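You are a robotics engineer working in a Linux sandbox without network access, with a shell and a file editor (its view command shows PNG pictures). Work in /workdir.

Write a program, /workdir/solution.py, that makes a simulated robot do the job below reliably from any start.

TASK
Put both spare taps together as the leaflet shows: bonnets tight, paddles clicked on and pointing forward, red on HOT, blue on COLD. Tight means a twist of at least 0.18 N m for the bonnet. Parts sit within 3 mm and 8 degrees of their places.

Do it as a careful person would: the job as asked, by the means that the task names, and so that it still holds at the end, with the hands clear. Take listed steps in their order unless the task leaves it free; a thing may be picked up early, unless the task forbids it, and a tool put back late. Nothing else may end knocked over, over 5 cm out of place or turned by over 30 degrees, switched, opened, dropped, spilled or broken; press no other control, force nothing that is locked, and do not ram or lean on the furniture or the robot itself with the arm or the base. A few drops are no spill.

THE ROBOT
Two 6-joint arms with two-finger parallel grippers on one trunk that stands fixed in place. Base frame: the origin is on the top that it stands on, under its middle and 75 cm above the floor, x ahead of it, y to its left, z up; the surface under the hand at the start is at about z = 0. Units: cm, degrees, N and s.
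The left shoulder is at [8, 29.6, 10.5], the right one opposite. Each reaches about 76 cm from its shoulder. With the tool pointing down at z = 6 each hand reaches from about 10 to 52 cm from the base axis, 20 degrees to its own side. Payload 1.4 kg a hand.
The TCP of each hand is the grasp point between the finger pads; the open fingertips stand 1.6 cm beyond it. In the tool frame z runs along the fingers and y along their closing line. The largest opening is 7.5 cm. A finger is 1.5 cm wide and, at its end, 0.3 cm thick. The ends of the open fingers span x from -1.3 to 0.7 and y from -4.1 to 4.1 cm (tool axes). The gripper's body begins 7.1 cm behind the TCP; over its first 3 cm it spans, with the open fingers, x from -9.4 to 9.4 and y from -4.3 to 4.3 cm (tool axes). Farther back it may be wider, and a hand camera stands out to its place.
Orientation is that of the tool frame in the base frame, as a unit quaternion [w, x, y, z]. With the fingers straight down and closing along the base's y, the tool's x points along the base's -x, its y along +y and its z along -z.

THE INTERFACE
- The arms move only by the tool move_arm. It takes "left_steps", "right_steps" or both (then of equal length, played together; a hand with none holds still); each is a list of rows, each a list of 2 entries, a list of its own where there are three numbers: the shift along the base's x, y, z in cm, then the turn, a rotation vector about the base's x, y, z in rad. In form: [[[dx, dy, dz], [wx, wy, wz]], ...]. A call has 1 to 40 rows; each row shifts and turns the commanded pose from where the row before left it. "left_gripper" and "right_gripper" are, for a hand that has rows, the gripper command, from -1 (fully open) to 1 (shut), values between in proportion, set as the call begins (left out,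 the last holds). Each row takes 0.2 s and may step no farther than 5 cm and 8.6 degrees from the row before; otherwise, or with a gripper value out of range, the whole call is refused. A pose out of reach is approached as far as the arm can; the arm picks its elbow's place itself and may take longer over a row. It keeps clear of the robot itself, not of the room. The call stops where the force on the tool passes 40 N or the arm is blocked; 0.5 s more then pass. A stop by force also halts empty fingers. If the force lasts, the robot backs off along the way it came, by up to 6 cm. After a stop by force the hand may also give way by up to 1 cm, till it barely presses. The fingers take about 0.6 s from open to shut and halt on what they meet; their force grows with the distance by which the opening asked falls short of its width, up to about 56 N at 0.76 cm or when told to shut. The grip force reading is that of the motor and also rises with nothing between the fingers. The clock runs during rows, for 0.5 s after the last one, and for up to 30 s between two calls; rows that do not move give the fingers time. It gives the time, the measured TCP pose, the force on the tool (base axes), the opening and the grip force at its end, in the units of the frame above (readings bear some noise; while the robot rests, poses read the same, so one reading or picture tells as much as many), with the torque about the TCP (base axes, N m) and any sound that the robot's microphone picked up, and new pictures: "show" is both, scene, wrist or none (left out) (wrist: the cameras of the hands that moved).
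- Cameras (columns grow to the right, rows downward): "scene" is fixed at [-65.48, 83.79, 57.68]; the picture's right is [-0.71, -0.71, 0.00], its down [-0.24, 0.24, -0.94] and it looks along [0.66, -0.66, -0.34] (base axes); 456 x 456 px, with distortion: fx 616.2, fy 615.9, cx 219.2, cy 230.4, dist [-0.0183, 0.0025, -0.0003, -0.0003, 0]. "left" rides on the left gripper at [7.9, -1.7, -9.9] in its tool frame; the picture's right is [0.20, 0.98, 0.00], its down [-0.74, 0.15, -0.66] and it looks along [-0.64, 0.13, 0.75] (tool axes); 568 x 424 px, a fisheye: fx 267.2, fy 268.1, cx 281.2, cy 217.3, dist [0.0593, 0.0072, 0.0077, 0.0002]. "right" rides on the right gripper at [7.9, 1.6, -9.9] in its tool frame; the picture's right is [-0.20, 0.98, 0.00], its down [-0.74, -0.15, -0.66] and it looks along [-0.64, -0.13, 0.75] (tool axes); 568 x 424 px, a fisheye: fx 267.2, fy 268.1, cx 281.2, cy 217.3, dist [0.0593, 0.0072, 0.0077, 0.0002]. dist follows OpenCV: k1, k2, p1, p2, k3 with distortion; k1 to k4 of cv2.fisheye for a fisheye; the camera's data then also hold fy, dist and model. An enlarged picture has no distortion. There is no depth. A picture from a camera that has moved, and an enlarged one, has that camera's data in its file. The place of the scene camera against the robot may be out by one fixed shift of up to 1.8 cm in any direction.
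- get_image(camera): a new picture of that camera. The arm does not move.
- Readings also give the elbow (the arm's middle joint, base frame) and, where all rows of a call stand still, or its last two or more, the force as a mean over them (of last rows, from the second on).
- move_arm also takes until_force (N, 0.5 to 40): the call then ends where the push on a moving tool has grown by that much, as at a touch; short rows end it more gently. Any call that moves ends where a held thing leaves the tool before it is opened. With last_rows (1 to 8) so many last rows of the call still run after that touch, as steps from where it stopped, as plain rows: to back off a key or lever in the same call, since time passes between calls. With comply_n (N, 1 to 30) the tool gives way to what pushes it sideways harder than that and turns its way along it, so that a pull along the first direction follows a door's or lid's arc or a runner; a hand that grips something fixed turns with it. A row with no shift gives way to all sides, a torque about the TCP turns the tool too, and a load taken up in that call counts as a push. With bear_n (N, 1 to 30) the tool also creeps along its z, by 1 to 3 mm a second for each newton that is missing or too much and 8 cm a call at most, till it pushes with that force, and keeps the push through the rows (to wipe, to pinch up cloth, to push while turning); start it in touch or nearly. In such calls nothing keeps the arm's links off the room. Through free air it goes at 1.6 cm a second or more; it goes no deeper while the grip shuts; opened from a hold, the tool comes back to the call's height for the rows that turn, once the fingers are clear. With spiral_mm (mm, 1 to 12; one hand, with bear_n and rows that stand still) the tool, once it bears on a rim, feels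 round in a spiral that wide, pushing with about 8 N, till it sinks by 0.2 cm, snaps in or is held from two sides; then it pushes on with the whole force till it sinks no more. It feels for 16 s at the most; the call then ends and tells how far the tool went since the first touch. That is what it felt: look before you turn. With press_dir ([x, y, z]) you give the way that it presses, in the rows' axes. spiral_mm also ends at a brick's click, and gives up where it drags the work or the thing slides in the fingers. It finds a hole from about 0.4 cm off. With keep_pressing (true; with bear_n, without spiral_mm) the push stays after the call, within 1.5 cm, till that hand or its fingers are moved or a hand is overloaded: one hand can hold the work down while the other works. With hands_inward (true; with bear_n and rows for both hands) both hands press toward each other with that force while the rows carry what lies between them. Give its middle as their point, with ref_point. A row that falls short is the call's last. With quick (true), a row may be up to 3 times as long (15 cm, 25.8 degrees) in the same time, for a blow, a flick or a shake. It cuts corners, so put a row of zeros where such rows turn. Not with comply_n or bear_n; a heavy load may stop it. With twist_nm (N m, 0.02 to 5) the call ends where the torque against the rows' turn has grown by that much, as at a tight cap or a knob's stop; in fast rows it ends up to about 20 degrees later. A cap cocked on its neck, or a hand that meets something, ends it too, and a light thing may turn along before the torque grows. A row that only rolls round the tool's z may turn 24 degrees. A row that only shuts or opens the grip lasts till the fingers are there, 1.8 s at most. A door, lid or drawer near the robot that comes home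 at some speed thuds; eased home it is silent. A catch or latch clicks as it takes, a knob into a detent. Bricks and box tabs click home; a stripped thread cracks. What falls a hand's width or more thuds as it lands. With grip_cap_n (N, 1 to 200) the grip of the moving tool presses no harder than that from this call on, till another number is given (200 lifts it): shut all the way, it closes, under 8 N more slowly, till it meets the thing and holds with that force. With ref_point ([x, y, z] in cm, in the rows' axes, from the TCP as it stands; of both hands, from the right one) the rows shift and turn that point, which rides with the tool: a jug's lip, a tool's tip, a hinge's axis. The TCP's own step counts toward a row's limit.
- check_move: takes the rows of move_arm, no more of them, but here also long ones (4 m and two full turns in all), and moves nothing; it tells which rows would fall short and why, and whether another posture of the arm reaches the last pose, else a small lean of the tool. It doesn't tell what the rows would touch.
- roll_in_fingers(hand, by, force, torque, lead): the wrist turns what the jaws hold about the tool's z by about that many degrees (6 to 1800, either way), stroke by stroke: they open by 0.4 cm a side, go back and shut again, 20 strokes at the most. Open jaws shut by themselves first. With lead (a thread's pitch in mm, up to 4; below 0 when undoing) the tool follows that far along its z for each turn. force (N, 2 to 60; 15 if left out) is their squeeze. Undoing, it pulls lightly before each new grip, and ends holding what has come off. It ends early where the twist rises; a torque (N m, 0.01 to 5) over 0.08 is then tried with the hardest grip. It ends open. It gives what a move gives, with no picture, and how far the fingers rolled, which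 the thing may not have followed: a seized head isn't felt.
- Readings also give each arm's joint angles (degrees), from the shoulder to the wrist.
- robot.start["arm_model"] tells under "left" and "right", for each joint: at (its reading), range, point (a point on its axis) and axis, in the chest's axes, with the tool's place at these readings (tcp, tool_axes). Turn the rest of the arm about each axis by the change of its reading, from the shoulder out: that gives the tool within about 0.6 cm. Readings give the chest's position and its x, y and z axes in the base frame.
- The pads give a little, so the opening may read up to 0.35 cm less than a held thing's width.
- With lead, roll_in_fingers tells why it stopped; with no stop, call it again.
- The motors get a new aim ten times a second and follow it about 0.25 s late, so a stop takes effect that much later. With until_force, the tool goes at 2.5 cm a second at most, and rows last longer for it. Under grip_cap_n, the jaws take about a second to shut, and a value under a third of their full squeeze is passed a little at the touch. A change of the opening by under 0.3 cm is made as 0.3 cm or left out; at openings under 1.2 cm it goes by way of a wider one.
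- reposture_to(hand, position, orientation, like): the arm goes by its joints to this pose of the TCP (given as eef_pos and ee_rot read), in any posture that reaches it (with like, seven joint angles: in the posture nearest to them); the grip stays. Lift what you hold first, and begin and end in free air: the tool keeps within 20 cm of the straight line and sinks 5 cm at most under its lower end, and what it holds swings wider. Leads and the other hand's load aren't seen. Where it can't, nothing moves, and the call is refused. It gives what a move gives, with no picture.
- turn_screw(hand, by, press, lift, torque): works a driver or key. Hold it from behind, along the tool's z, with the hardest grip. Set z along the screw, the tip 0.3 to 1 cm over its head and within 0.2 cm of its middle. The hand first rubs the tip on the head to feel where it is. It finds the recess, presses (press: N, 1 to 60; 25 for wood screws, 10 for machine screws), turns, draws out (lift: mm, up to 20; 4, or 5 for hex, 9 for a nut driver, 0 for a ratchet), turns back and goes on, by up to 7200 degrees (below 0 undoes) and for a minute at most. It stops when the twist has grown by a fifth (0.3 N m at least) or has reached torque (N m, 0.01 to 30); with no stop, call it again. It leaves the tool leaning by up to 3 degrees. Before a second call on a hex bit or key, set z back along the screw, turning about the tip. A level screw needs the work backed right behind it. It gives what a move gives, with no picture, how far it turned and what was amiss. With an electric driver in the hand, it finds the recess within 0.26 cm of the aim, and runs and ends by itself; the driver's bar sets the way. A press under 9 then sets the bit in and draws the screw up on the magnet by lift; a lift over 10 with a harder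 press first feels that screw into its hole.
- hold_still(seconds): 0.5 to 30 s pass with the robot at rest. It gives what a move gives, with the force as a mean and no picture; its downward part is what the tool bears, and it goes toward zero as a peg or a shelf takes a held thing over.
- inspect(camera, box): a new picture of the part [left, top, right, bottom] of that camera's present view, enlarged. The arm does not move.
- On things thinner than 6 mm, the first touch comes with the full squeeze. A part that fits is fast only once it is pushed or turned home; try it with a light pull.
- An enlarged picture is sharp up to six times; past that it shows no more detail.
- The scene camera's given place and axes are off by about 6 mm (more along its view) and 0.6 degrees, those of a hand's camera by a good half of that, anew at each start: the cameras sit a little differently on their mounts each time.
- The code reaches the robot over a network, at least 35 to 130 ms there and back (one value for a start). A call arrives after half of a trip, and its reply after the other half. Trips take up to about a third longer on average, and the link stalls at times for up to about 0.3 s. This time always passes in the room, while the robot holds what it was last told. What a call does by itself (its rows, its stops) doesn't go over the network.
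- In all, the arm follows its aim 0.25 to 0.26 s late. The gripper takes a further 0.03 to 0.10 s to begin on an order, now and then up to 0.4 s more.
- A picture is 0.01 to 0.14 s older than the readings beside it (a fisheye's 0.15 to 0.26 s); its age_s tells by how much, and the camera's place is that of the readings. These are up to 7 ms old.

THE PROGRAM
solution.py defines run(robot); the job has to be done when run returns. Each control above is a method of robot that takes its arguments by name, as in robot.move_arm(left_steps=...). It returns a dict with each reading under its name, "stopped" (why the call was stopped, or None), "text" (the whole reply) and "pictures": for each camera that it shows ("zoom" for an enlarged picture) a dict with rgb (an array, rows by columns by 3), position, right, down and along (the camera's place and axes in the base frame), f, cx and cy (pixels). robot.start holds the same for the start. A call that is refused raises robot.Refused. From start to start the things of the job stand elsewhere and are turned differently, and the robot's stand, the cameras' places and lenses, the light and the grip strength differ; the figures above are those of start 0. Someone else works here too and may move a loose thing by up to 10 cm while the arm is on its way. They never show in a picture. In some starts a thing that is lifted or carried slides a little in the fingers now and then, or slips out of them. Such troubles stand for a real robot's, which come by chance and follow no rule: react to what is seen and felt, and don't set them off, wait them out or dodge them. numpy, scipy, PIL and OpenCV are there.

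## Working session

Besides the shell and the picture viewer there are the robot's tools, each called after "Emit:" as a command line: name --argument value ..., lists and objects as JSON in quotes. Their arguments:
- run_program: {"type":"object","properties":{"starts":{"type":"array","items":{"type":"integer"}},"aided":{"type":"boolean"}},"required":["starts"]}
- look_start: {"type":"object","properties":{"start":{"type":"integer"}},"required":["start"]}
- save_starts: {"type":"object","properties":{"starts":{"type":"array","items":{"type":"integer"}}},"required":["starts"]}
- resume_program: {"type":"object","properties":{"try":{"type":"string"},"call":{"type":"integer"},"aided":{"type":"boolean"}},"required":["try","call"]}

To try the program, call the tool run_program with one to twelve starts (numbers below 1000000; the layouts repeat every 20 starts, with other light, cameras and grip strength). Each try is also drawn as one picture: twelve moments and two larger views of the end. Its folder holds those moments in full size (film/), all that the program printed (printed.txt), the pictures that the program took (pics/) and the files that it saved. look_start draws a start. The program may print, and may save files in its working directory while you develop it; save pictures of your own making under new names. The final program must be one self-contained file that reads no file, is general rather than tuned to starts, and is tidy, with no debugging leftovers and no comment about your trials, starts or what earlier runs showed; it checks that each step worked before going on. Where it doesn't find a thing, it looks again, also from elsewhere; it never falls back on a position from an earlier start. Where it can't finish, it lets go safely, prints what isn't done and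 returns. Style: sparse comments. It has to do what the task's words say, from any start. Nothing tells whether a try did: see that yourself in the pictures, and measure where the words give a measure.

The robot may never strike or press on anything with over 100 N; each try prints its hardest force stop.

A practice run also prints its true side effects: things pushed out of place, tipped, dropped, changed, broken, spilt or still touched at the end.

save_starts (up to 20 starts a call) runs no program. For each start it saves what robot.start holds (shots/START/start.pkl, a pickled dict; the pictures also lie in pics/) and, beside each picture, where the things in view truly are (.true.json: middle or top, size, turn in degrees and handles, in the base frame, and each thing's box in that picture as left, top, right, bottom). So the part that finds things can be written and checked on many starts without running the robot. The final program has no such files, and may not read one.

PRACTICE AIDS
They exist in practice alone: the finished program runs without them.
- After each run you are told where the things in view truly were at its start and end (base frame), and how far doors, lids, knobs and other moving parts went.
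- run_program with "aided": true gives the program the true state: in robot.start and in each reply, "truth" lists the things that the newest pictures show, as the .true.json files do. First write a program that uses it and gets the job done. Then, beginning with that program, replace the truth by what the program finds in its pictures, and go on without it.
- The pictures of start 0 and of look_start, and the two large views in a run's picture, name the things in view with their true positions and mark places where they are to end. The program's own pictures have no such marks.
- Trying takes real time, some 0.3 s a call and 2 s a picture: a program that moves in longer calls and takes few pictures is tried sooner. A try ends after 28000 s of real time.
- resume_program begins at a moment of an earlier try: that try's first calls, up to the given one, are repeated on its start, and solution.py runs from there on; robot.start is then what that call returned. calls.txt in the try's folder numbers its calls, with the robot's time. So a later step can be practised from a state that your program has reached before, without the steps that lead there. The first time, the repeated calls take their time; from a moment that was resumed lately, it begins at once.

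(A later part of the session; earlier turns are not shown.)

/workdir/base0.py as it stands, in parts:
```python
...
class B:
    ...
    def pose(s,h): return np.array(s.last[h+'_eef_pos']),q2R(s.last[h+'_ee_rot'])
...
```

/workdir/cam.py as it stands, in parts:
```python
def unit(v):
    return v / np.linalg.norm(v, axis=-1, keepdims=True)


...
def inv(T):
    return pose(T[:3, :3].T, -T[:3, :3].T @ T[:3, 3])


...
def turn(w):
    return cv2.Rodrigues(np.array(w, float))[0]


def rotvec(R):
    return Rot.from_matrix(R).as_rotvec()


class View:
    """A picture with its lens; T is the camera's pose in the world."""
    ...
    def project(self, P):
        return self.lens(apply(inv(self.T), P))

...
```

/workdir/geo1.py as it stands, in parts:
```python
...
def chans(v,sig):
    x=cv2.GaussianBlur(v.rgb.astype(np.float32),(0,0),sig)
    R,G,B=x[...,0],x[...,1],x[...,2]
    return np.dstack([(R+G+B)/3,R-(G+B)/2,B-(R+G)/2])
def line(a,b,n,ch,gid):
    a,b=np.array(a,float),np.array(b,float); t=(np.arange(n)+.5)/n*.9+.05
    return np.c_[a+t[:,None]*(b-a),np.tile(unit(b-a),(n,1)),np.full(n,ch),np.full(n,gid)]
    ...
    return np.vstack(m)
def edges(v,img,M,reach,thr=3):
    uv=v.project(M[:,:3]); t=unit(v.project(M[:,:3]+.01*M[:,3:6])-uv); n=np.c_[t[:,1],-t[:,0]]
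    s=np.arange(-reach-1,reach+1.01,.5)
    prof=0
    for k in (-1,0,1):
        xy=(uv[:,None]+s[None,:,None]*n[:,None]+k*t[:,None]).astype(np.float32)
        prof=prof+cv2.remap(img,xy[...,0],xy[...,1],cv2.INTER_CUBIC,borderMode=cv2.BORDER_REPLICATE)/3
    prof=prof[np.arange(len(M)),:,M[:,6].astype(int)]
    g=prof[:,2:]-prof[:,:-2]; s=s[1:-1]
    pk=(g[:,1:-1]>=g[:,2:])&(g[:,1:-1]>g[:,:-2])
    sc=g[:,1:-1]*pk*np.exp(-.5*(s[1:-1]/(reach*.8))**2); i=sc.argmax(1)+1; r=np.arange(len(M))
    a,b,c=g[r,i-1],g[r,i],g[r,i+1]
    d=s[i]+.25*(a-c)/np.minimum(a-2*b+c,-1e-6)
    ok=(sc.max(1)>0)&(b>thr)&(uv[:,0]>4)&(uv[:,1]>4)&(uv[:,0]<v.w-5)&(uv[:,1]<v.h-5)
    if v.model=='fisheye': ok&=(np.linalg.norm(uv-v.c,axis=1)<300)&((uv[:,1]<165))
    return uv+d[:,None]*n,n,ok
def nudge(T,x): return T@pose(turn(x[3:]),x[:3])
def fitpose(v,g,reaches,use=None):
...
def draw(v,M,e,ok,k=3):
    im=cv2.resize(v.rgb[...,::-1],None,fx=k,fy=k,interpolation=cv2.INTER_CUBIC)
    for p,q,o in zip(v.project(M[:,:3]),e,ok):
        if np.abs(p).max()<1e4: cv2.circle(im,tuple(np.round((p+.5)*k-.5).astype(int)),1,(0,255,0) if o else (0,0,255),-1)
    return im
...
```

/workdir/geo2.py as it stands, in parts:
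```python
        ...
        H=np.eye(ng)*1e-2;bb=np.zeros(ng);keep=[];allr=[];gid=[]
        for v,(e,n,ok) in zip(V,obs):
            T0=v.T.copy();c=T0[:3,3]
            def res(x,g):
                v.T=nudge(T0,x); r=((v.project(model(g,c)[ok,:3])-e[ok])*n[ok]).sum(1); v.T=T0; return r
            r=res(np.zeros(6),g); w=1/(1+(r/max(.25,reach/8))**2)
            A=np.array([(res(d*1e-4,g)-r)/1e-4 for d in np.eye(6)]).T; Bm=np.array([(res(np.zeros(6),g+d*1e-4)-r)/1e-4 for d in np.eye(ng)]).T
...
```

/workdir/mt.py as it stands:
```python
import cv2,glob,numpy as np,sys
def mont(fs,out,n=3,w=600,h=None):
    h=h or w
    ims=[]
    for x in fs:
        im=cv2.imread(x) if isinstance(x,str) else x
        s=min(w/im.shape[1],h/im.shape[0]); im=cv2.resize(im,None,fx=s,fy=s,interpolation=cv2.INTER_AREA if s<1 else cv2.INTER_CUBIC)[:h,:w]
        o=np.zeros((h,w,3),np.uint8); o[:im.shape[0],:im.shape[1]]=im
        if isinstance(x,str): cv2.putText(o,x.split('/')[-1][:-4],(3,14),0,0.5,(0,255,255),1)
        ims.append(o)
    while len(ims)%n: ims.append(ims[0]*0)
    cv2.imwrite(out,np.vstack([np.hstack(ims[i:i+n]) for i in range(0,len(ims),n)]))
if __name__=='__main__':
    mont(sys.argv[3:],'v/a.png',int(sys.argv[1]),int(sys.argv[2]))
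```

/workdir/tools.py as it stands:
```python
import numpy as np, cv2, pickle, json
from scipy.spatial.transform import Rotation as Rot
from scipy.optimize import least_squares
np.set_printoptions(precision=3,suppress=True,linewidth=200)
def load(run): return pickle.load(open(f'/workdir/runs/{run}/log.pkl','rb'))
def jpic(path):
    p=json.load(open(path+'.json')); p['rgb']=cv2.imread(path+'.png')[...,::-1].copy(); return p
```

View /workdir/v/a.png

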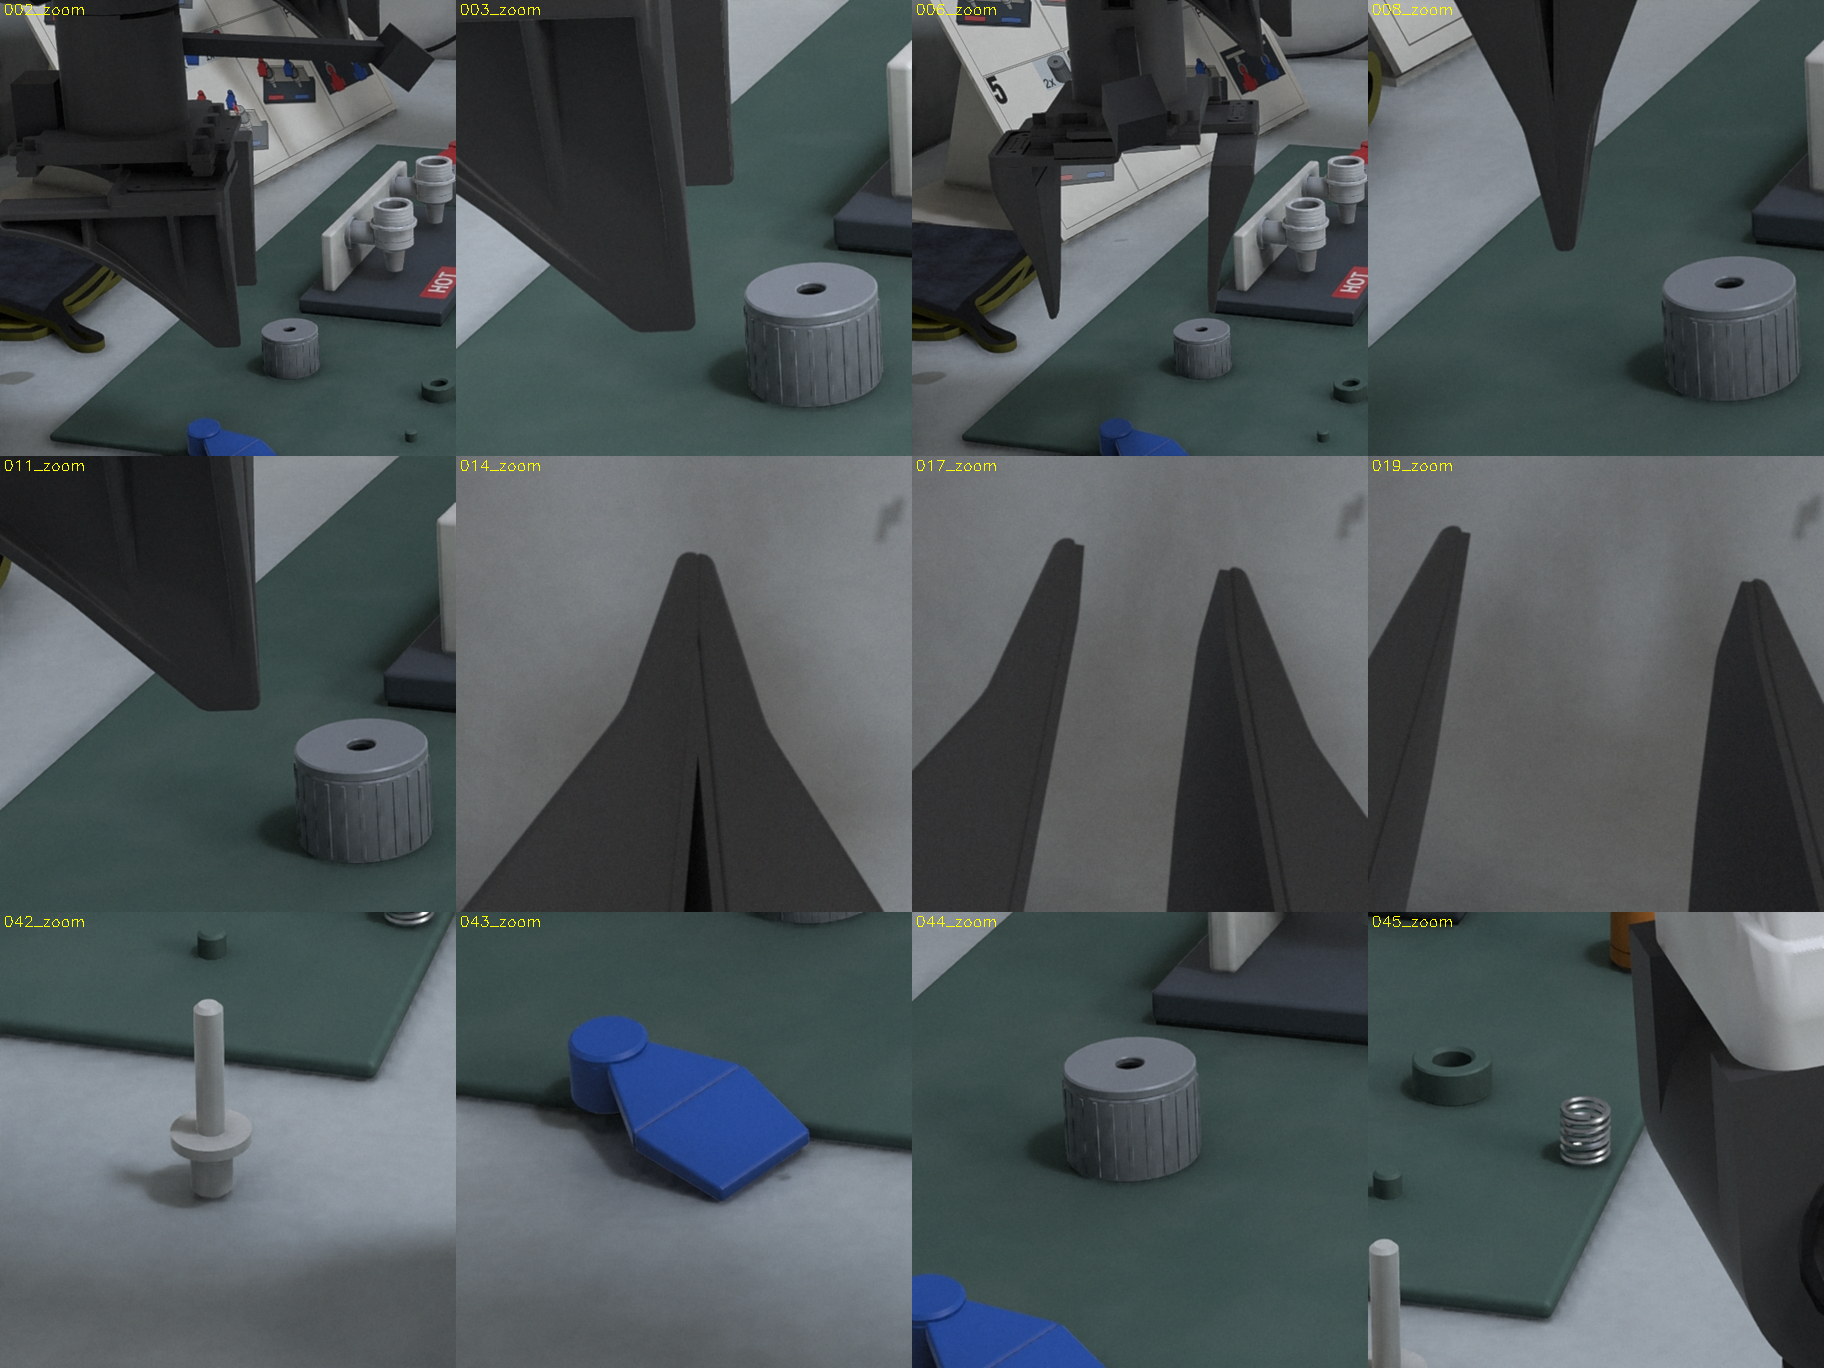

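```bash
cd /workdir; cat > t2.py <<'E'
from tools import *
L=load('007_start4'); ims=[]
for i,(n,k,r) in enumerate(L):
    if r.get('pictures') and i>10: print(i,n,k.get('camera'),k.get('box'),r.get('left_opening'),r.get('right_opening'),end=' | ')
def g(i,c): 
    im=L[i][2]['pictures'][c]['rgb'][...,::-1]; im=(255*(im/255.)**.6).astype(np.uint8).copy()
    for t in range(0,568,100):
        for u in range(0,568,100): cv2.drawMarker(im,(t,u),(0,0,255),0,6)
    return cv2.copyMakeBorder(im,0,568-im.shape[0],0,0,0)
cv2.imwrite('v/a.png',np.vstack([np.hstack([g(12,'left'),g(15,'zoom'),g(17,'zoom')]),np.hstack([g(21,'left'),g(22,'zoom'),g(23,'zoom')])]))
E
python3 t2.py
```

```text
11 move_arm None None 0.0 7.51 | 12 inspect left [230, 157, 330, 257] None None | 13 move_arm None None 1.52 7.51 | 14 inspect left [230, 157, 330, 257] None None | 15 move_arm None None 3.0 7.51 | 16 inspect left [230, 157, 330, 257] None None | 17 move_arm None None 4.88 7.51 | 18 inspect left [182, 151, 276, 245] None None | 19 inspect left [282, 168, 376, 262] None None | 20 move_arm None None 7.51 7.51 | 21 inspect left [155, 147, 249, 241] None None | 22 inspect left [306, 172, 400, 266] None None | 24 move_arm None None 7.51 0.0 | 25 inspect right [231, 155, 331, 255] None None | 26 move_arm None None 7.51 1.52 | 27 inspect right [231, 155, 331, 255] None None | 28 move_arm None None 7.51 3.0 | 29 inspect right [231, 155, 331, 255] None None | 30 move_arm None None 7.51 4.88 | 31 inspect right [186, 166, 280, 260] None None | 32 inspect right [285, 150, 379, 244] None None | 33 move_arm None None 7.51 7.51 | 34 inspect right [162, 171, 256, 265] None None | 35 inspect right [312, 145, 406, 239] None None | 36 inspect scene [134, 324, 210, 400] None None | 37 inspect scene [62, 305, 138, 381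] None None | 38 inspect scene [85, 262, 161, 338] None None | 39 inspect scene [166, 284, 242, 360] None None | Traceback (most recent call last):
  File "/workdir/t2.py", line 10, in <module>
    cv2.imwrite('v/a.png',np.vstack([np.hstack([g(12,'left'),g(15,'zoom'),g(17,'zoom')]),np.hstack([g(21,'left'),g(22,'zoom'),g(23,'zoom')])]))
                                                ~^^^^^^^^^^^
  File "/workdir/t2.py", line 6, in g
    im=L[i][2]['pictures'][c]['rgb'][...,::-1]; im=(255*(im/255.)**.6).astype(np.uint8).copy()
       ~~~~~~~~~~~~~~~~~~~^^^
KeyError: 'left'
```

View /workdir/v/a.png

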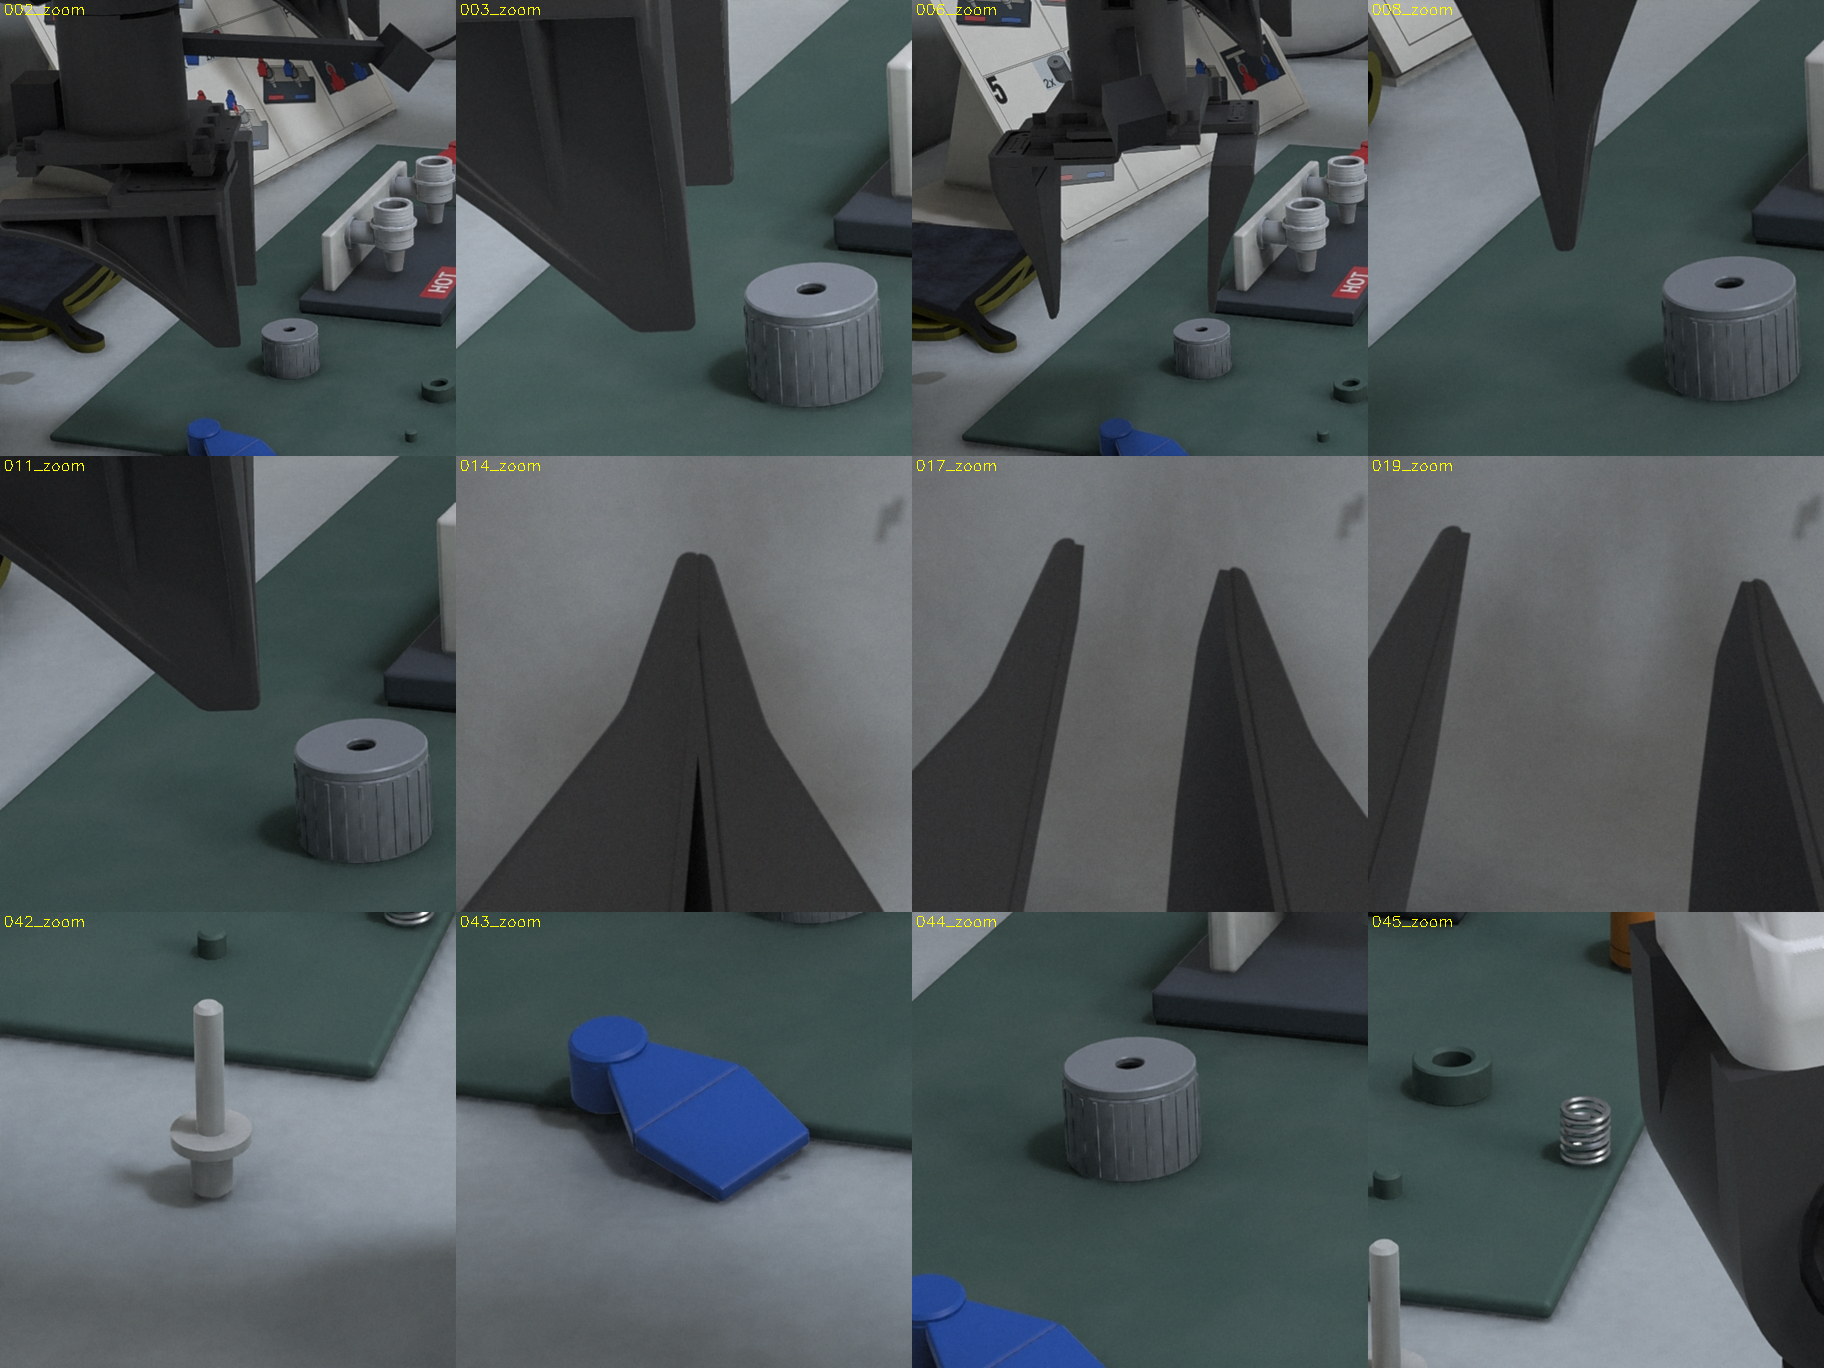

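```bash
cd /workdir; sed -i "s/g(12,'left'),g(15,'zoom'),g(17,'zoom')/g(11,'left'),g(14,'zoom'),g(16,'zoom')/; s/g(21,'left'),g(22,'zoom'),g(23,'zoom')/g(20,'left'),g(21,'zoom'),g(22,'zoom')/" t2.py; rm v/a.png; python3 t2.py >/dev/null
```

```text
(no output)
```

View /workdir/v/a.png

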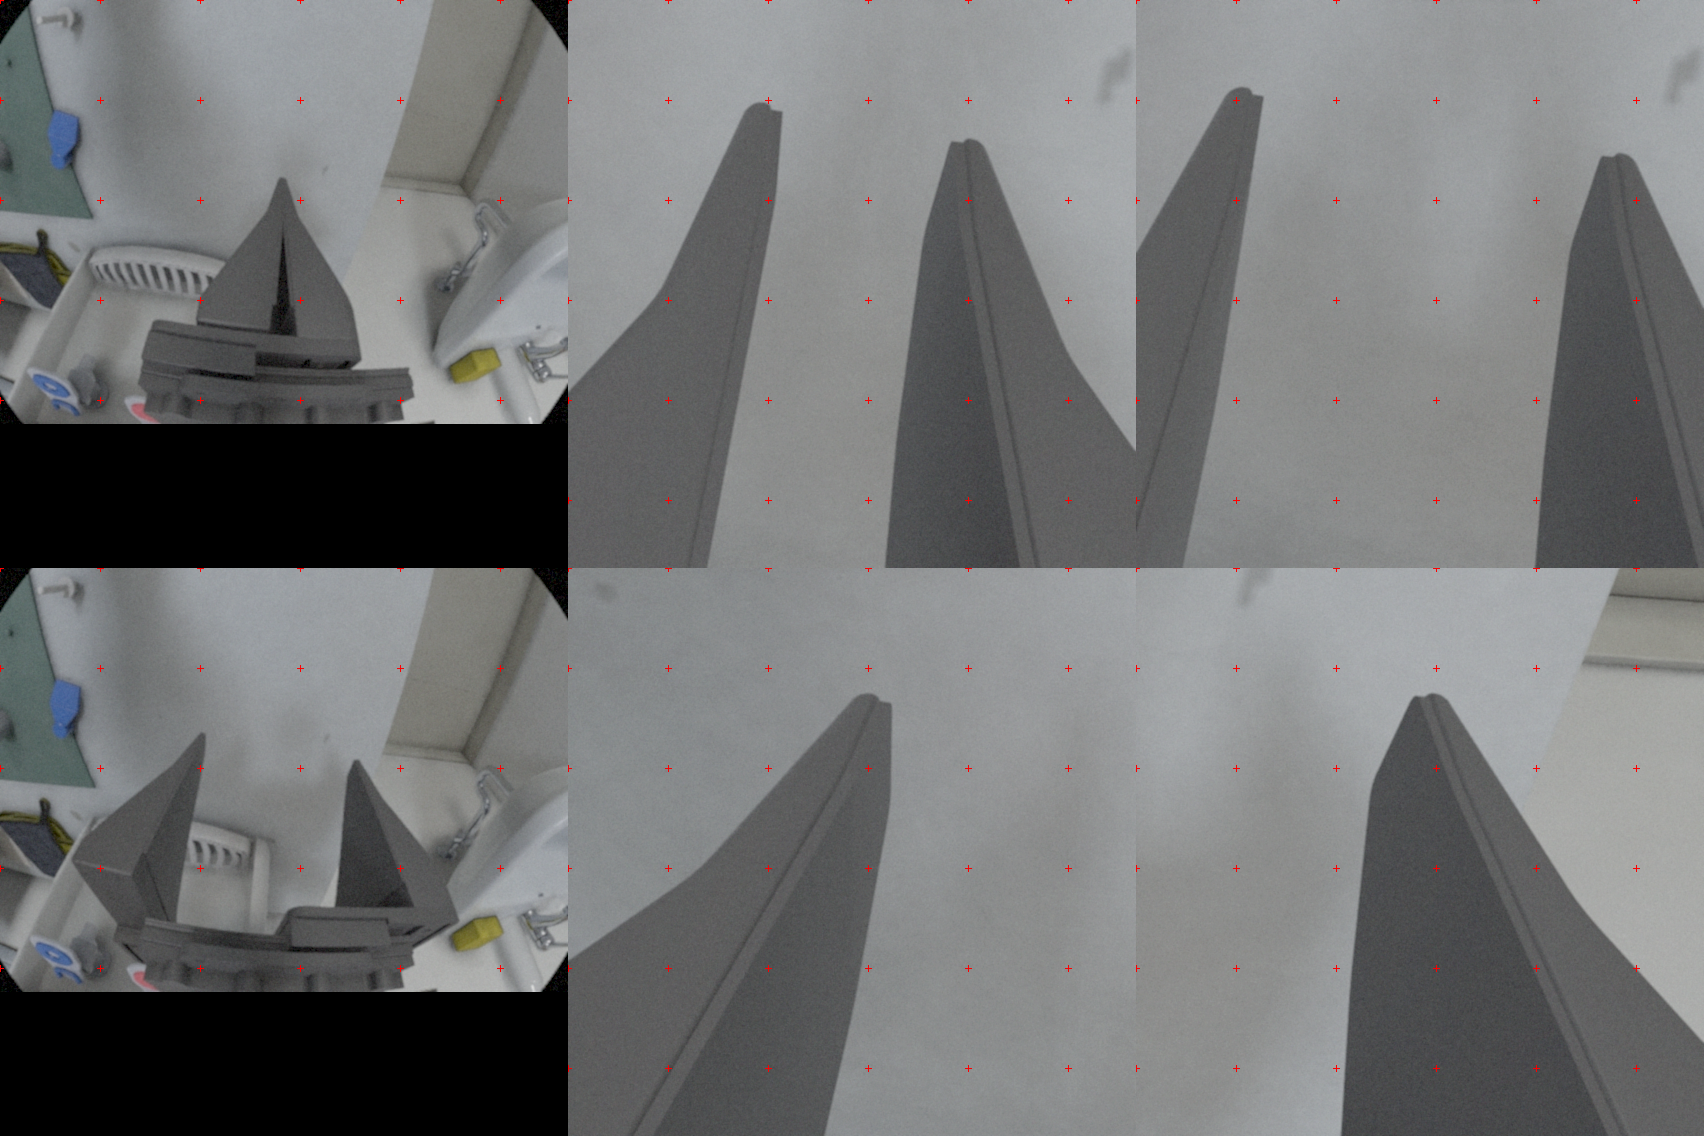

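```bash
cd /workdir; cat > fing.py <<'E'
from geo1 import *
L=load('007_start4')
def q2R(q): return Rot.from_quat([q[1],q[2],q[3],q[0]]).as_matrix()
def tv(i,h):
    r=L[i][2]; j=i
    while h+'_eef_pos' not in L[j][2]: j-=1
    rr=L[j][2]; v=View(list(r['pictures'].values())[0]); v.T=inv(pose(q2R(rr[h+'_ee_rot']),rr[h+'_eef_pos']))@v.T; v.o=rr[h+'_opening']; v.hand=h; return v
obs={'D':[(14,-1,214,112),(14,1,384,142),(21,-1,323,135),(22,1,280,128)],'E':[(14,-1,208,195),(14,1,355,240),(21,-1,322,237),(22,1,236,222)],'B':[(14,-1,92,295),(14,1,504,358),(21,-1,132,305),(22,1,446,342)],
'C':[(11,-1,203,296),(11,1,350,298),(20,-1,90,252),(20,1,440,292)]}
for k,o in obs.items():
    def res(x): return np.concatenate([tv(i,'left').project(np.array([x[0],s*(tv(i,'left').o/2+x[1])+x[3],x[2]]))-[u,w] for i,s,u,w in o])
    r=least_squares(res,[0,0,0,0]); print(k,r.x,r.fun)
M={h:[] for h in ('left','right')}
for s in range(20):
    st=pickle.load(open(f'shots/{s}/start.pkl','rb'))
    for h in M: M[h].append(inv(pose(q2R(st[h+'_ee_rot']),st[h+'_eef_pos']))@View(st['pictures'][h]).T)
for h in M: print(h,np.mean([m[:3,3] for m in M[h]],0),np.std([m[:3,3] for m in M[h]],0),np.std([rotvec(m[:3,:3]@M[h][0][:3,:3].T) for m in M[h]],0)*57)
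E
python3 fing.py
```

```text
D [ 0.987 -0.01   0.953 -0.103] [-0.163 -1.591 -0.106 -1.705  0.195  1.317  0.073  2.035]
E [ 0.082 -0.075  0.785 -0.103] [-4.853 12.522 -1.618 -7.408  2.853 -1.1    3.741 -4.28 ]
B [ 0.932  0.785 -1.624 -0.086] [-0.36  -4.688 -0.653 -2.688  0.703  2.179  0.293  5.456]
C [ 1.248  2.224 -5.534 -0.262] [  1.778 -14.784  -0.634  -0.109  -0.902   7.014   0.666  10.465]
left [ 7.898 -1.644 -9.93 ] [0.043 0.043 0.015] [0.089 0.066 0.044]
right [ 7.916  1.644 -9.975] [0.085 0.054 0.037] [0.072 0.072 0.028]
```

```bash
cd /workdir; cat > fing2.py <<'E'
from geo1 import *
import io,contextlib
with contextlib.redirect_stdout(io.StringIO()): from fing import tv,q2R
nm='Ax Ay Az Bx By Bz Cx Cy Cz Dx Dz Ex Ey Ez Fx Fy Fz Ty Tz'.split()
g=np.array([.99,.28,.85, .93,.785,-1.62, 1.2,2.2,-5.5, .99,.95, .08,-.0,.85, -4,.2,-2.5, .15,1.02])
def fm(g,o,cam,zoom):
    Ax,Ay,Az,Bx,By,Bz,Cx,Cy,Cz,Dx,Dz,Ex,Ey,Ez,Fx,Fy,Fz,Ty,Tz=g; out=[]
    for s in (-1,1):
        P=lambda x,y,z:(x,s*(o/2+y),z)
        segs=[(P(Ax,Ay,Az),P(Bx,By,Bz),14),(P(Bx,By,Bz),P(Cx,Cy,Cz),20)]
        if s*(s*o/2-cam[1])>.9 and o>1: segs+=[(P(Ex,Ey,Ez),P(Dx,0,Dz),8),(P(Fx,Fy,Fz),P(Ex,Ey,Ez),20)]
        if zoom and o>1: segs+=[(P(Dx,.02,Dz),P(Dx,.08,Dz),2),(P(Dx,Ty-.02,Tz),P(Dx,Ty+.02,Tz),2)]
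        for i,(a,b,n) in enumerate(segs):
            l=line(a,b,n,0,i); l[:,3:6]*=-s; out.append(l)
    return np.vstack(out)
V=[tv(i,'left') for i in (11,12,13,14,15,16,17,18,19,20,21,22)]+[tv(i,'right') for i in range(24,36)]
src=open('geo1.py').read()
exec(src[src.index('def edges'):src.index('def nudge')].replace("((uv[:,1]<165))","(uv[:,1]<310)"))
for v in V: v.img=chans(v,.8); v.T0=v.T.copy()
X=np.r_[g,np.zeros(12)]; X[len(g)+1]=.1
def setT(X):
    for v in V:
        x=X[len(g):][:6] if v.hand=='left' else X[len(g):][6:]
        v.T=pose(turn(x[3:])@v.T0[:3,:3],v.T0[:3,3]+x[:3])
def mdl(v,X): return fm(X[:len(g)],v.o,v.T0[:3,3],v.model is None)
for reach in (8,6,4,3,2,1,1):
    setT(X); obs=[edges(v,v.img,mdl(v,X),reach*(6 if v.model is None else 1.5),1.5) for v in V]
    def res(X):
        setT(X); r=[((v.project(mdl(v,X)[ok,:3])-e[ok])*n[ok]).sum(1)*(1 if v.model is None else 2) for v,(e,n,ok) in zip(V,obs)]
        return np.concatenate(r)
    def rr(X):
        r=res(X); c=reach*.7; return np.r_[np.sign(r)*c*np.sqrt(np.log1p((r/c)**2)),(X[:len(g)]-g)*.3,(X[len(g):]/np.tile([.3,.3,.3,.003,.003,.003],2)),(X[[2,5,8,14]]-g[[2,5,8,14]])*[0,0,10,10]]
    X=least_squares(rr,X,max_nfev=10).x
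    print(np.median(np.abs(res(X))),sum(o[2].sum() for o in obs))
print(dict(zip(nm,np.round(X,3).tolist()))); print(X[len(g):])
setT(X); gg=X[:len(g)].copy()
ims=[draw(V[i],mdl(V[i],X),obs[i][0],obs[i][2],1) for i in (3,10,11,17,9,21)]
from mt import mont; mont(ims,'v/a.png',3,500)
sh=[]
for s in range(20):
    st=pickle.load(open(f'shots/{s}/start.pkl','rb'))
    for h in ('left','right'):
        v=View(st['pictures'][h]); v.T=inv(pose(q2R(st[h+'_ee_rot']),st[h+'_eef_pos']))@v.T; T0=v.T.copy(); img=chans(v,.8); x=np.zeros(3); M=fm(gg,7.5,T0[:3,3],False)
        for reach in (16,12,8,4,2):
            e,n,ok=edges(v,img,M,reach,2)
            def r(x): v.T=pose(T0[:3,:3],T0[:3,3]+x); return ((v.project(M[ok,:3])-e[ok])*n[ok]).sum(1)
            x=least_squares(r,x,loss='cauchy',f_scale=reach/5).x; q=r(x)
        sh.append(np.r_[x,np.median(np.abs(q)),ok.sum()])
sh=np.array(sh); good=sh[:,3]<.3; print(good.sum(),sh[good].mean(0),sh[good].std(0)); print(sh[:4])
E
python3 fing2.py
```

```text
8.975645372955267 663
6.972567460739743 447
1.9548200208443234 670
1.5830483470825598 579
1.4074679202783331 650
1.1636733898758367 616
1.1328090725545974 596
{'Ax': 1.251, 'Ay': 1.091, 'Az': -3.31, 'Bx': 1.188, 'By': 0.637, 'Bz': -2.113, 'Cx': 1.65, 'Cy': 2.031, 'Cz': -5.501, 'Dx': 1.917, 'Dz': -0.59, 'Ex': -2.938, 'Ey': 1.398, 'Ez': 3.178, 'Fx': -4.006, 'Fy': 0.943, 'Fz': 1.994, 'Ty': 0.15, 'Tz': 0.975}
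[ 0.009  0.209 -0.269  0.004  0.     0.002  0.079 -0.008  0.236 -0.005  0.     0.006]
31 [-0.03   0.09   0.238  0.171 43.774] [0.455 0.247 0.895 0.044 6.454]
[[ 0.401  0.024 -1.29   0.295 31.   ]
 [ 0.511  0.184 -1.12   0.16  41.   ]
 [-0.316 -0.011  0.391  0.155 44.   ]
 [-0.362  0.128  1.051  0.247 51.   ]]
```

```bash
cd /workdir; sed -i 's/l\[:,3:6\]\*=-s/l[:,3:6]*=s/' fing2.py; python3 fing2.py
```

```text
1.1863097808195118 1561
1.1412046940542022 1533
1.0357875283503546 1543
0.9417604085153097 1532
0.8505245614028859 1518
0.6872101951943705 1412
0.6629894046819838 1330
{'Ax': 1.053, 'Ay': 0.616, 'Az': -1.391, 'Bx': 1.037, 'By': 0.752, 'Bz': -2.093, 'Cx': 1.09, 'Cy': 2.149, 'Cz': -5.5, 'Dx': 0.889, 'Dz': 0.781, 'Ex': -0.361, 'Ey': -0.02, 'Ez': 0.654, 'Fx': -4.004, 'Fy': 0.155, 'Fz': -3.628, 'Ty': 0.15, 'Tz': 0.86}
[-0.024  0.181 -0.241  0.006 -0.002  0.001  0.063 -0.15   0.271 -0.009  0.002 -0.01 ]
38 [  0.239   0.026  -0.64    0.193 112.474] [ 0.342  0.222  0.357  0.046 11.18 ]
[[  0.061   0.069  -0.447   0.174  84.   ]
 [  0.465   0.232  -1.13    0.145 104.   ]
 [  0.272  -0.197  -1.385   0.219 109.   ]
 [  0.15    0.307  -0.428   0.16  121.   ]]
```

```bash
cd /workdir; python3 - <<'E'
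s=open('fing2.py').read()
s=s.replace("Ty Tz'","Ty Tz Dy'").replace(".15,1.02])",".15,1.02,0])").replace("Fz,Ty,Tz=g","Fz,Ty,Tz,Dy=g").replace("P(Dx,0,Dz)","P(Dx,Dy,Dz)").replace("P(Dx,.02,Dz),P(Dx,.08,Dz)","P(Dx,Dy+.02,Dz),P(Dx,Dy+.08,Dz)")
s=s.replace("(X[[2,5,8,14]]-g[[2,5,8,14]])*[0,0,10,10]]","(X[[2,5,8,14]]-g[[2,5,8,14]])*[100,0,10,10],(X[2]-X[10]+.1)*300]").replace("[100,0,10,10]","[0,0,10,10]")
s=s.replace("setT(X); gg=","""setT(X)
for v,(e,n,ok) in zip(V,obs):
    M=mdl(v,X); r=((v.project(M[:,:3])-e)*n).sum(1); sd=np.sign(M[:,1])
    if v.model is None: print(v.hand,v.o,[[round(float(np.median(r[ok&(M[:,7]==k)&(sd==s)])),1) if (ok&(M[:,7]==k)&(sd==s)).any() else None for k in range(6)] for s in (-1,1)])
gg=""")
open('fing2.py','w').write(s)
E
python3 fing2.py
```

```text
1.1579439327650505 1561
1.076684107834256 1574
1.0124657482919839 1562
0.9236624277194005 1585
0.8572075299876928 1543
0.6780355954997178 1421
0.6821129756101361 1408
{'Ax': 0.951, 'Ay': 0.281, 'Az': 0.689, 'Bx': 1.009, 'By': 0.738, 'Bz': -2.053, 'Cx': 1.078, 'Cy': 2.144, 'Cz': -5.5, 'Dx': 0.862, 'Dz': 0.789, 'Ex': -0.374, 'Ey': -0.02, 'Ez': 0.64, 'Fx': -4.0, 'Fy': 0.151, 'Fz': -3.637, 'Ty': 0.149, 'Tz': 0.975, 'Dy': 0.004}
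[-0.039  0.194 -0.255  0.006 -0.002  0.002  0.045 -0.138  0.268 -0.009  0.001 -0.009]
left 0.0 [[1.7, 3.6, None, None, None, None], [-1.8, 6.5, None, None, None, None]]
left 1.52 [[0.2, 1.1, 0.0, 4.6, None, None], [0.2, -1.0, -0.2, -1.4, -0.6, None]]
left 3.0 [[1.1, None, 1.1, None, None, None], [0.3, None, 0.7, -0.1, 0.3, None]]
left 4.88 [[-0.0, 1.2, 0.1, None, None, None], [None, None, None, None, None, None]]
left 4.88 [[None, None, None, None, None, None], [-1.2, -1.9, 0.8, 1.1, -1.4, None]]
left 7.51 [[0.3, 0.2, -0.4, -3.1, -1.6, -0.1], [None, None, None, None, None, None]]
left 7.51 [[None, None, None, None, None, None], [-0.4, -2.2, -3.1, -1.4, -3.9, None]]
right 0.0 [[None, None, None, None, None, None], [None, None, None, None, None, None]]
right 1.52 [[0.1, 0.6, 0.1, -1.9, 0.6, None], [-0.8, -0.0, 0.3, None, None, None]]
right 3.0 [[0.5, None, -0.3, -1.4, 0.2, None], [-2.7, None, -0.6, None, None, None]]
right 4.88 [[0.0, 0.8, 0.7, -0.4, 0.2, None], [None, None, None, None, None, None]]
right 4.88 [[None, None, None, None, None, None], [-2.8, -2.0, -1.4, None, None, None]]
right 7.51 [[2.4, 3.2, -1.6, -2.6, 0.4, None], [None, None, None, None, None, None]]
right 7.51 [[None, None, None, None, None, None], [0.1, 0.3, -0.0, -2.1, -1.5, None]]
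35 [  0.222   0.037  -0.679   0.188 112.6  ] [ 0.331  0.214  0.35   0.046 10.947]
[[  0.04    0.066  -0.462   0.172  83.   ]
 [  0.444   0.232  -1.14    0.118 111.   ]
 [  0.257  -0.203  -1.408   0.162 101.   ]
 [  0.123   0.307  -0.434   0.158 120.   ]]
```

```bash
cd /workdir; python3 - <<'E'
s=open('fing2.py').read()
s=s.replace("for v in V: v.img=chans(v,.8); v.T0=v.T.copy()","""def nominal(h):
    s=1 if h=='left' else -1
    al=unit(np.array([-.6435,.1315*s,.754])); rt=unit(np.array([.2003*s,.9797,0])); dn=unit(np.cross(al,rt)); rt=np.cross(dn,al)
    return pose(np.array([rt,dn,al]).T,[7.9,-1.645*s,-9.95])
for v in V: v.img=chans(v,.8); v.T0=nominal(v.hand)
print(V[0].T,nominal('left'))""")
s=s.replace("v.T=inv(pose(q2R(st[h+'_ee_rot']),st[h+'_eef_pos']))@v.T;","v.T=nominal(h);")
open('fing2.py','w').write(s)
E
python3 fing2.py
```

```text
[[ 0.204 -0.738 -0.643  7.847]
 [ 0.979  0.153  0.134 -1.602]
 [-0.001 -0.657  0.754 -9.933]
 [ 0.     0.     0.     1.   ]] [[ 0.2   -0.739 -0.644  7.9  ]
 [ 0.98   0.151  0.132 -1.645]
 [ 0.    -0.657  0.754 -9.95 ]
 [ 0.     0.     0.     1.   ]]
1.3960131268118645 1596
1.1861106798647276 1562
1.1028593270796831 1563
0.968741267183875 1559
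0.8381386814491361 1577
0.6086648119115339 1382
0.5802579512174738 1351
{'Ax': 0.997, 'Ay': 0.301, 'Az': 0.696, 'Bx': 1.039, 'By': 0.752, 'Bz': -1.947, 'Cx': 1.068, 'Cy': 2.226, 'Cz': -5.501, 'Dx': 0.947, 'Dz': 0.796, 'Ex': -0.283, 'Ey': -0.034, 'Ez': 0.613, 'Fx': -3.998, 'Fy': 0.146, 'Fz': -3.716, 'Ty': 1.812, 'Tz': 0.789, 'Dy': -0.004}
[-0.019  0.256 -0.259  0.006 -0.001  0.002  0.    -0.134  0.286 -0.005  0.001 -0.006]
left 0.0 [[1.1, -3.0, None, None, None, None], [2.5, -1.6, None, None, None, None]]
left 1.52 [[0.9, 2.7, 0.1, -0.4, None, None], [0.3, 0.1, 0.2, -1.1, -0.3, -0.2]]
left 3.0 [[0.2, None, -0.0, -0.4, None, None], [-0.5, None, 0.8, -0.5, -0.1, 1.0]]
left 4.88 [[-0.4, 1.1, 0.1, 0.5, None, None], [None, None, None, None, None, None]]
left 4.88 [[None, None, None, None, None, None], [-1.7, -2.0, 1.2, 0.9, -0.1, 2.0]]
left 7.51 [[1.8, 2.8, -0.4, -2.3, 0.2, 0.2], [None, None, None, None, None, None]]
left 7.51 [[None, None, None, None, None, None], [-0.2, -0.6, -1.3, -1.0, -0.2, 2.4]]
right 0.0 [[None, None, None, None, None, None], [None, None, None, None, None, None]]
right 1.52 [[1.7, 3.0, -0.8, -2.1, 0.1, 0.2], [-1.1, 0.1, -0.0, -0.2, None, None]]
right 3.0 [[0.7, None, -0.1, -0.9, 0.5, 2.0], [-1.9, None, -0.2, -0.4, None, None]]
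right 4.88 [[-0.4, 1.2, 0.6, -0.1, 0.5, None], [None, None, None, None, None, None]]
right 4.88 [[None, None, None, None, None, None], [-2.3, -1.2, -0.9, -1.0, None, None]]
right 7.51 [[1.3, 2.6, -1.8, -2.0, 0.8, 1.8], [None, None, None, None, None, None]]
right 7.51 [[None, None, None, None, None, None], [0.1, 0.5, 0.1, -1.8, -0.9, 1.2]]
39 [  0.307   0.037  -0.639   0.189 111.821] [0.304 0.225 0.343 0.051 9.863]
[[  0.111   0.037  -0.466   0.168  84.   ]
 [  0.609   0.112  -1.15    0.131 110.   ]
 [  0.337  -0.235  -1.369   0.163 102.   ]
 [  0.279   0.257  -0.462   0.178 116.   ]]
```

```bash
cd /workdir; python3 - <<'E'
s=open('fing2.py').read()
a=s.index("g=np.array("); b=s.index("V=[tv")
s=s[:a]+'''g=np.tile([.70,.30,1.35,.74,.75,-1.3,.77,2.23,-4.85,.65,0,1.45,-.58,-.03,1.26,-4.3,.15,-3.07],2)
def fm(g,o,cam,zoom):
    out=[]
    for s,c in zip((-1,1),g.reshape(2,6,3)):
        A,B,C,D,E,F=(c+[0,o/2,0])*[1,s,1]
        segs=[(A,B,14),(B,C,20)]
        if s*(s*o/2-cam[1])>.9 and o>1: segs+=[(E,D,8),(F,E,20)]
        if zoom and o>1: segs+=[(D+[0,s*.02,0],D+[0,s*.08,0],3)]
        for i,(a,b,n) in enumerate(segs):
            l=line(a,b,n,0,i); l[:,3:6]*=s; out.append(l)
    return np.vstack(out)
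'''+s[b:]
s=s.replace("X[len(g)+1]=.1","X[len(g):]=[-.32,.256,.39,.006,0,0,-.3,-.134,.93,-.005,0,-.006]; X0=X.copy()")
a=s.index("(X[:len(g)]-g)*.3"); b=s.index("\n",a)
s=s[:a]+"(X[:len(g)]-g)*20,(X-X0)[len(g):]/np.tile([.02,.3,.02,.003,.003,.003],2),(X[:18]-X[18:36])*10,(X[10]-X[28])*100]"+s[b:]
s=s.replace("print(dict(zip(nm,np.round(X,3).tolist())))","print(np.round(X[:36].reshape(2,6,3),3).tolist())").replace("print(V[0].T,nominal('left'))","").replace("if v.model is None: print(v.hand","if v.model is None and v.o in (1.52,7.51): print(v.hand").replace("range(6)]","range(5)]")
open('fing2.py','w').write(s)
E
python3 fing2.py | tail -16
```

```text
0.7165357220132929 1534
0.5437161915822321 1369
0.5415117605002168 1345
[[[0.717, 0.294, 1.349], [0.744, 0.758, -1.321], [0.779, 2.232, -4.849], [0.657, -0.005, 1.435], [-0.564, -0.028, 1.271], [-4.307, 0.176, -3.063]], [[0.685, 0.307, 1.351], [0.732, 0.755, -1.302], [0.778, 2.209, -4.858], [0.642, -0.003, 1.462], [-0.603, -0.042, 1.246], [-4.307, 0.13, -3.065]]]
[-0.321  0.259  0.396  0.006 -0.001  0.003 -0.298 -0.147  0.927 -0.006  0.002 -0.005]
left 1.52 [[0.5, 2.2, -0.0, None, None], [0.4, -0.1, -0.0, -0.3, -0.1]]
left 7.51 [[1.8, 2.1, -0.5, -3.6, -0.1], [None, None, None, None, None]]
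left 7.51 [[None, None, None, None, None], [-0.1, -0.4, -1.6, -0.6, 0.4]]
right 1.52 [[1.5, 2.3, -0.7, -2.8, -0.1], [-0.2, 0.4, 0.1, None, None]]
right 7.51 [[1.2, 1.9, -1.7, -2.7, 0.3], [None, None, None, None, None]]
right 7.51 [[None, None, None, None, None], [0.2, 0.4, 0.2, -0.7, -0.5]]
39 [ -0.004   0.032   0.029   0.19  112.051] [ 0.314  0.225  0.329  0.045 10.402]
[[ -0.193   0.029   0.199   0.168  82.   ]
 [  0.317   0.103  -0.513   0.166 110.   ]
 [  0.034  -0.244  -0.706   0.15  100.   ]
 [ -0.012   0.249   0.173   0.202 117.   ]]
```

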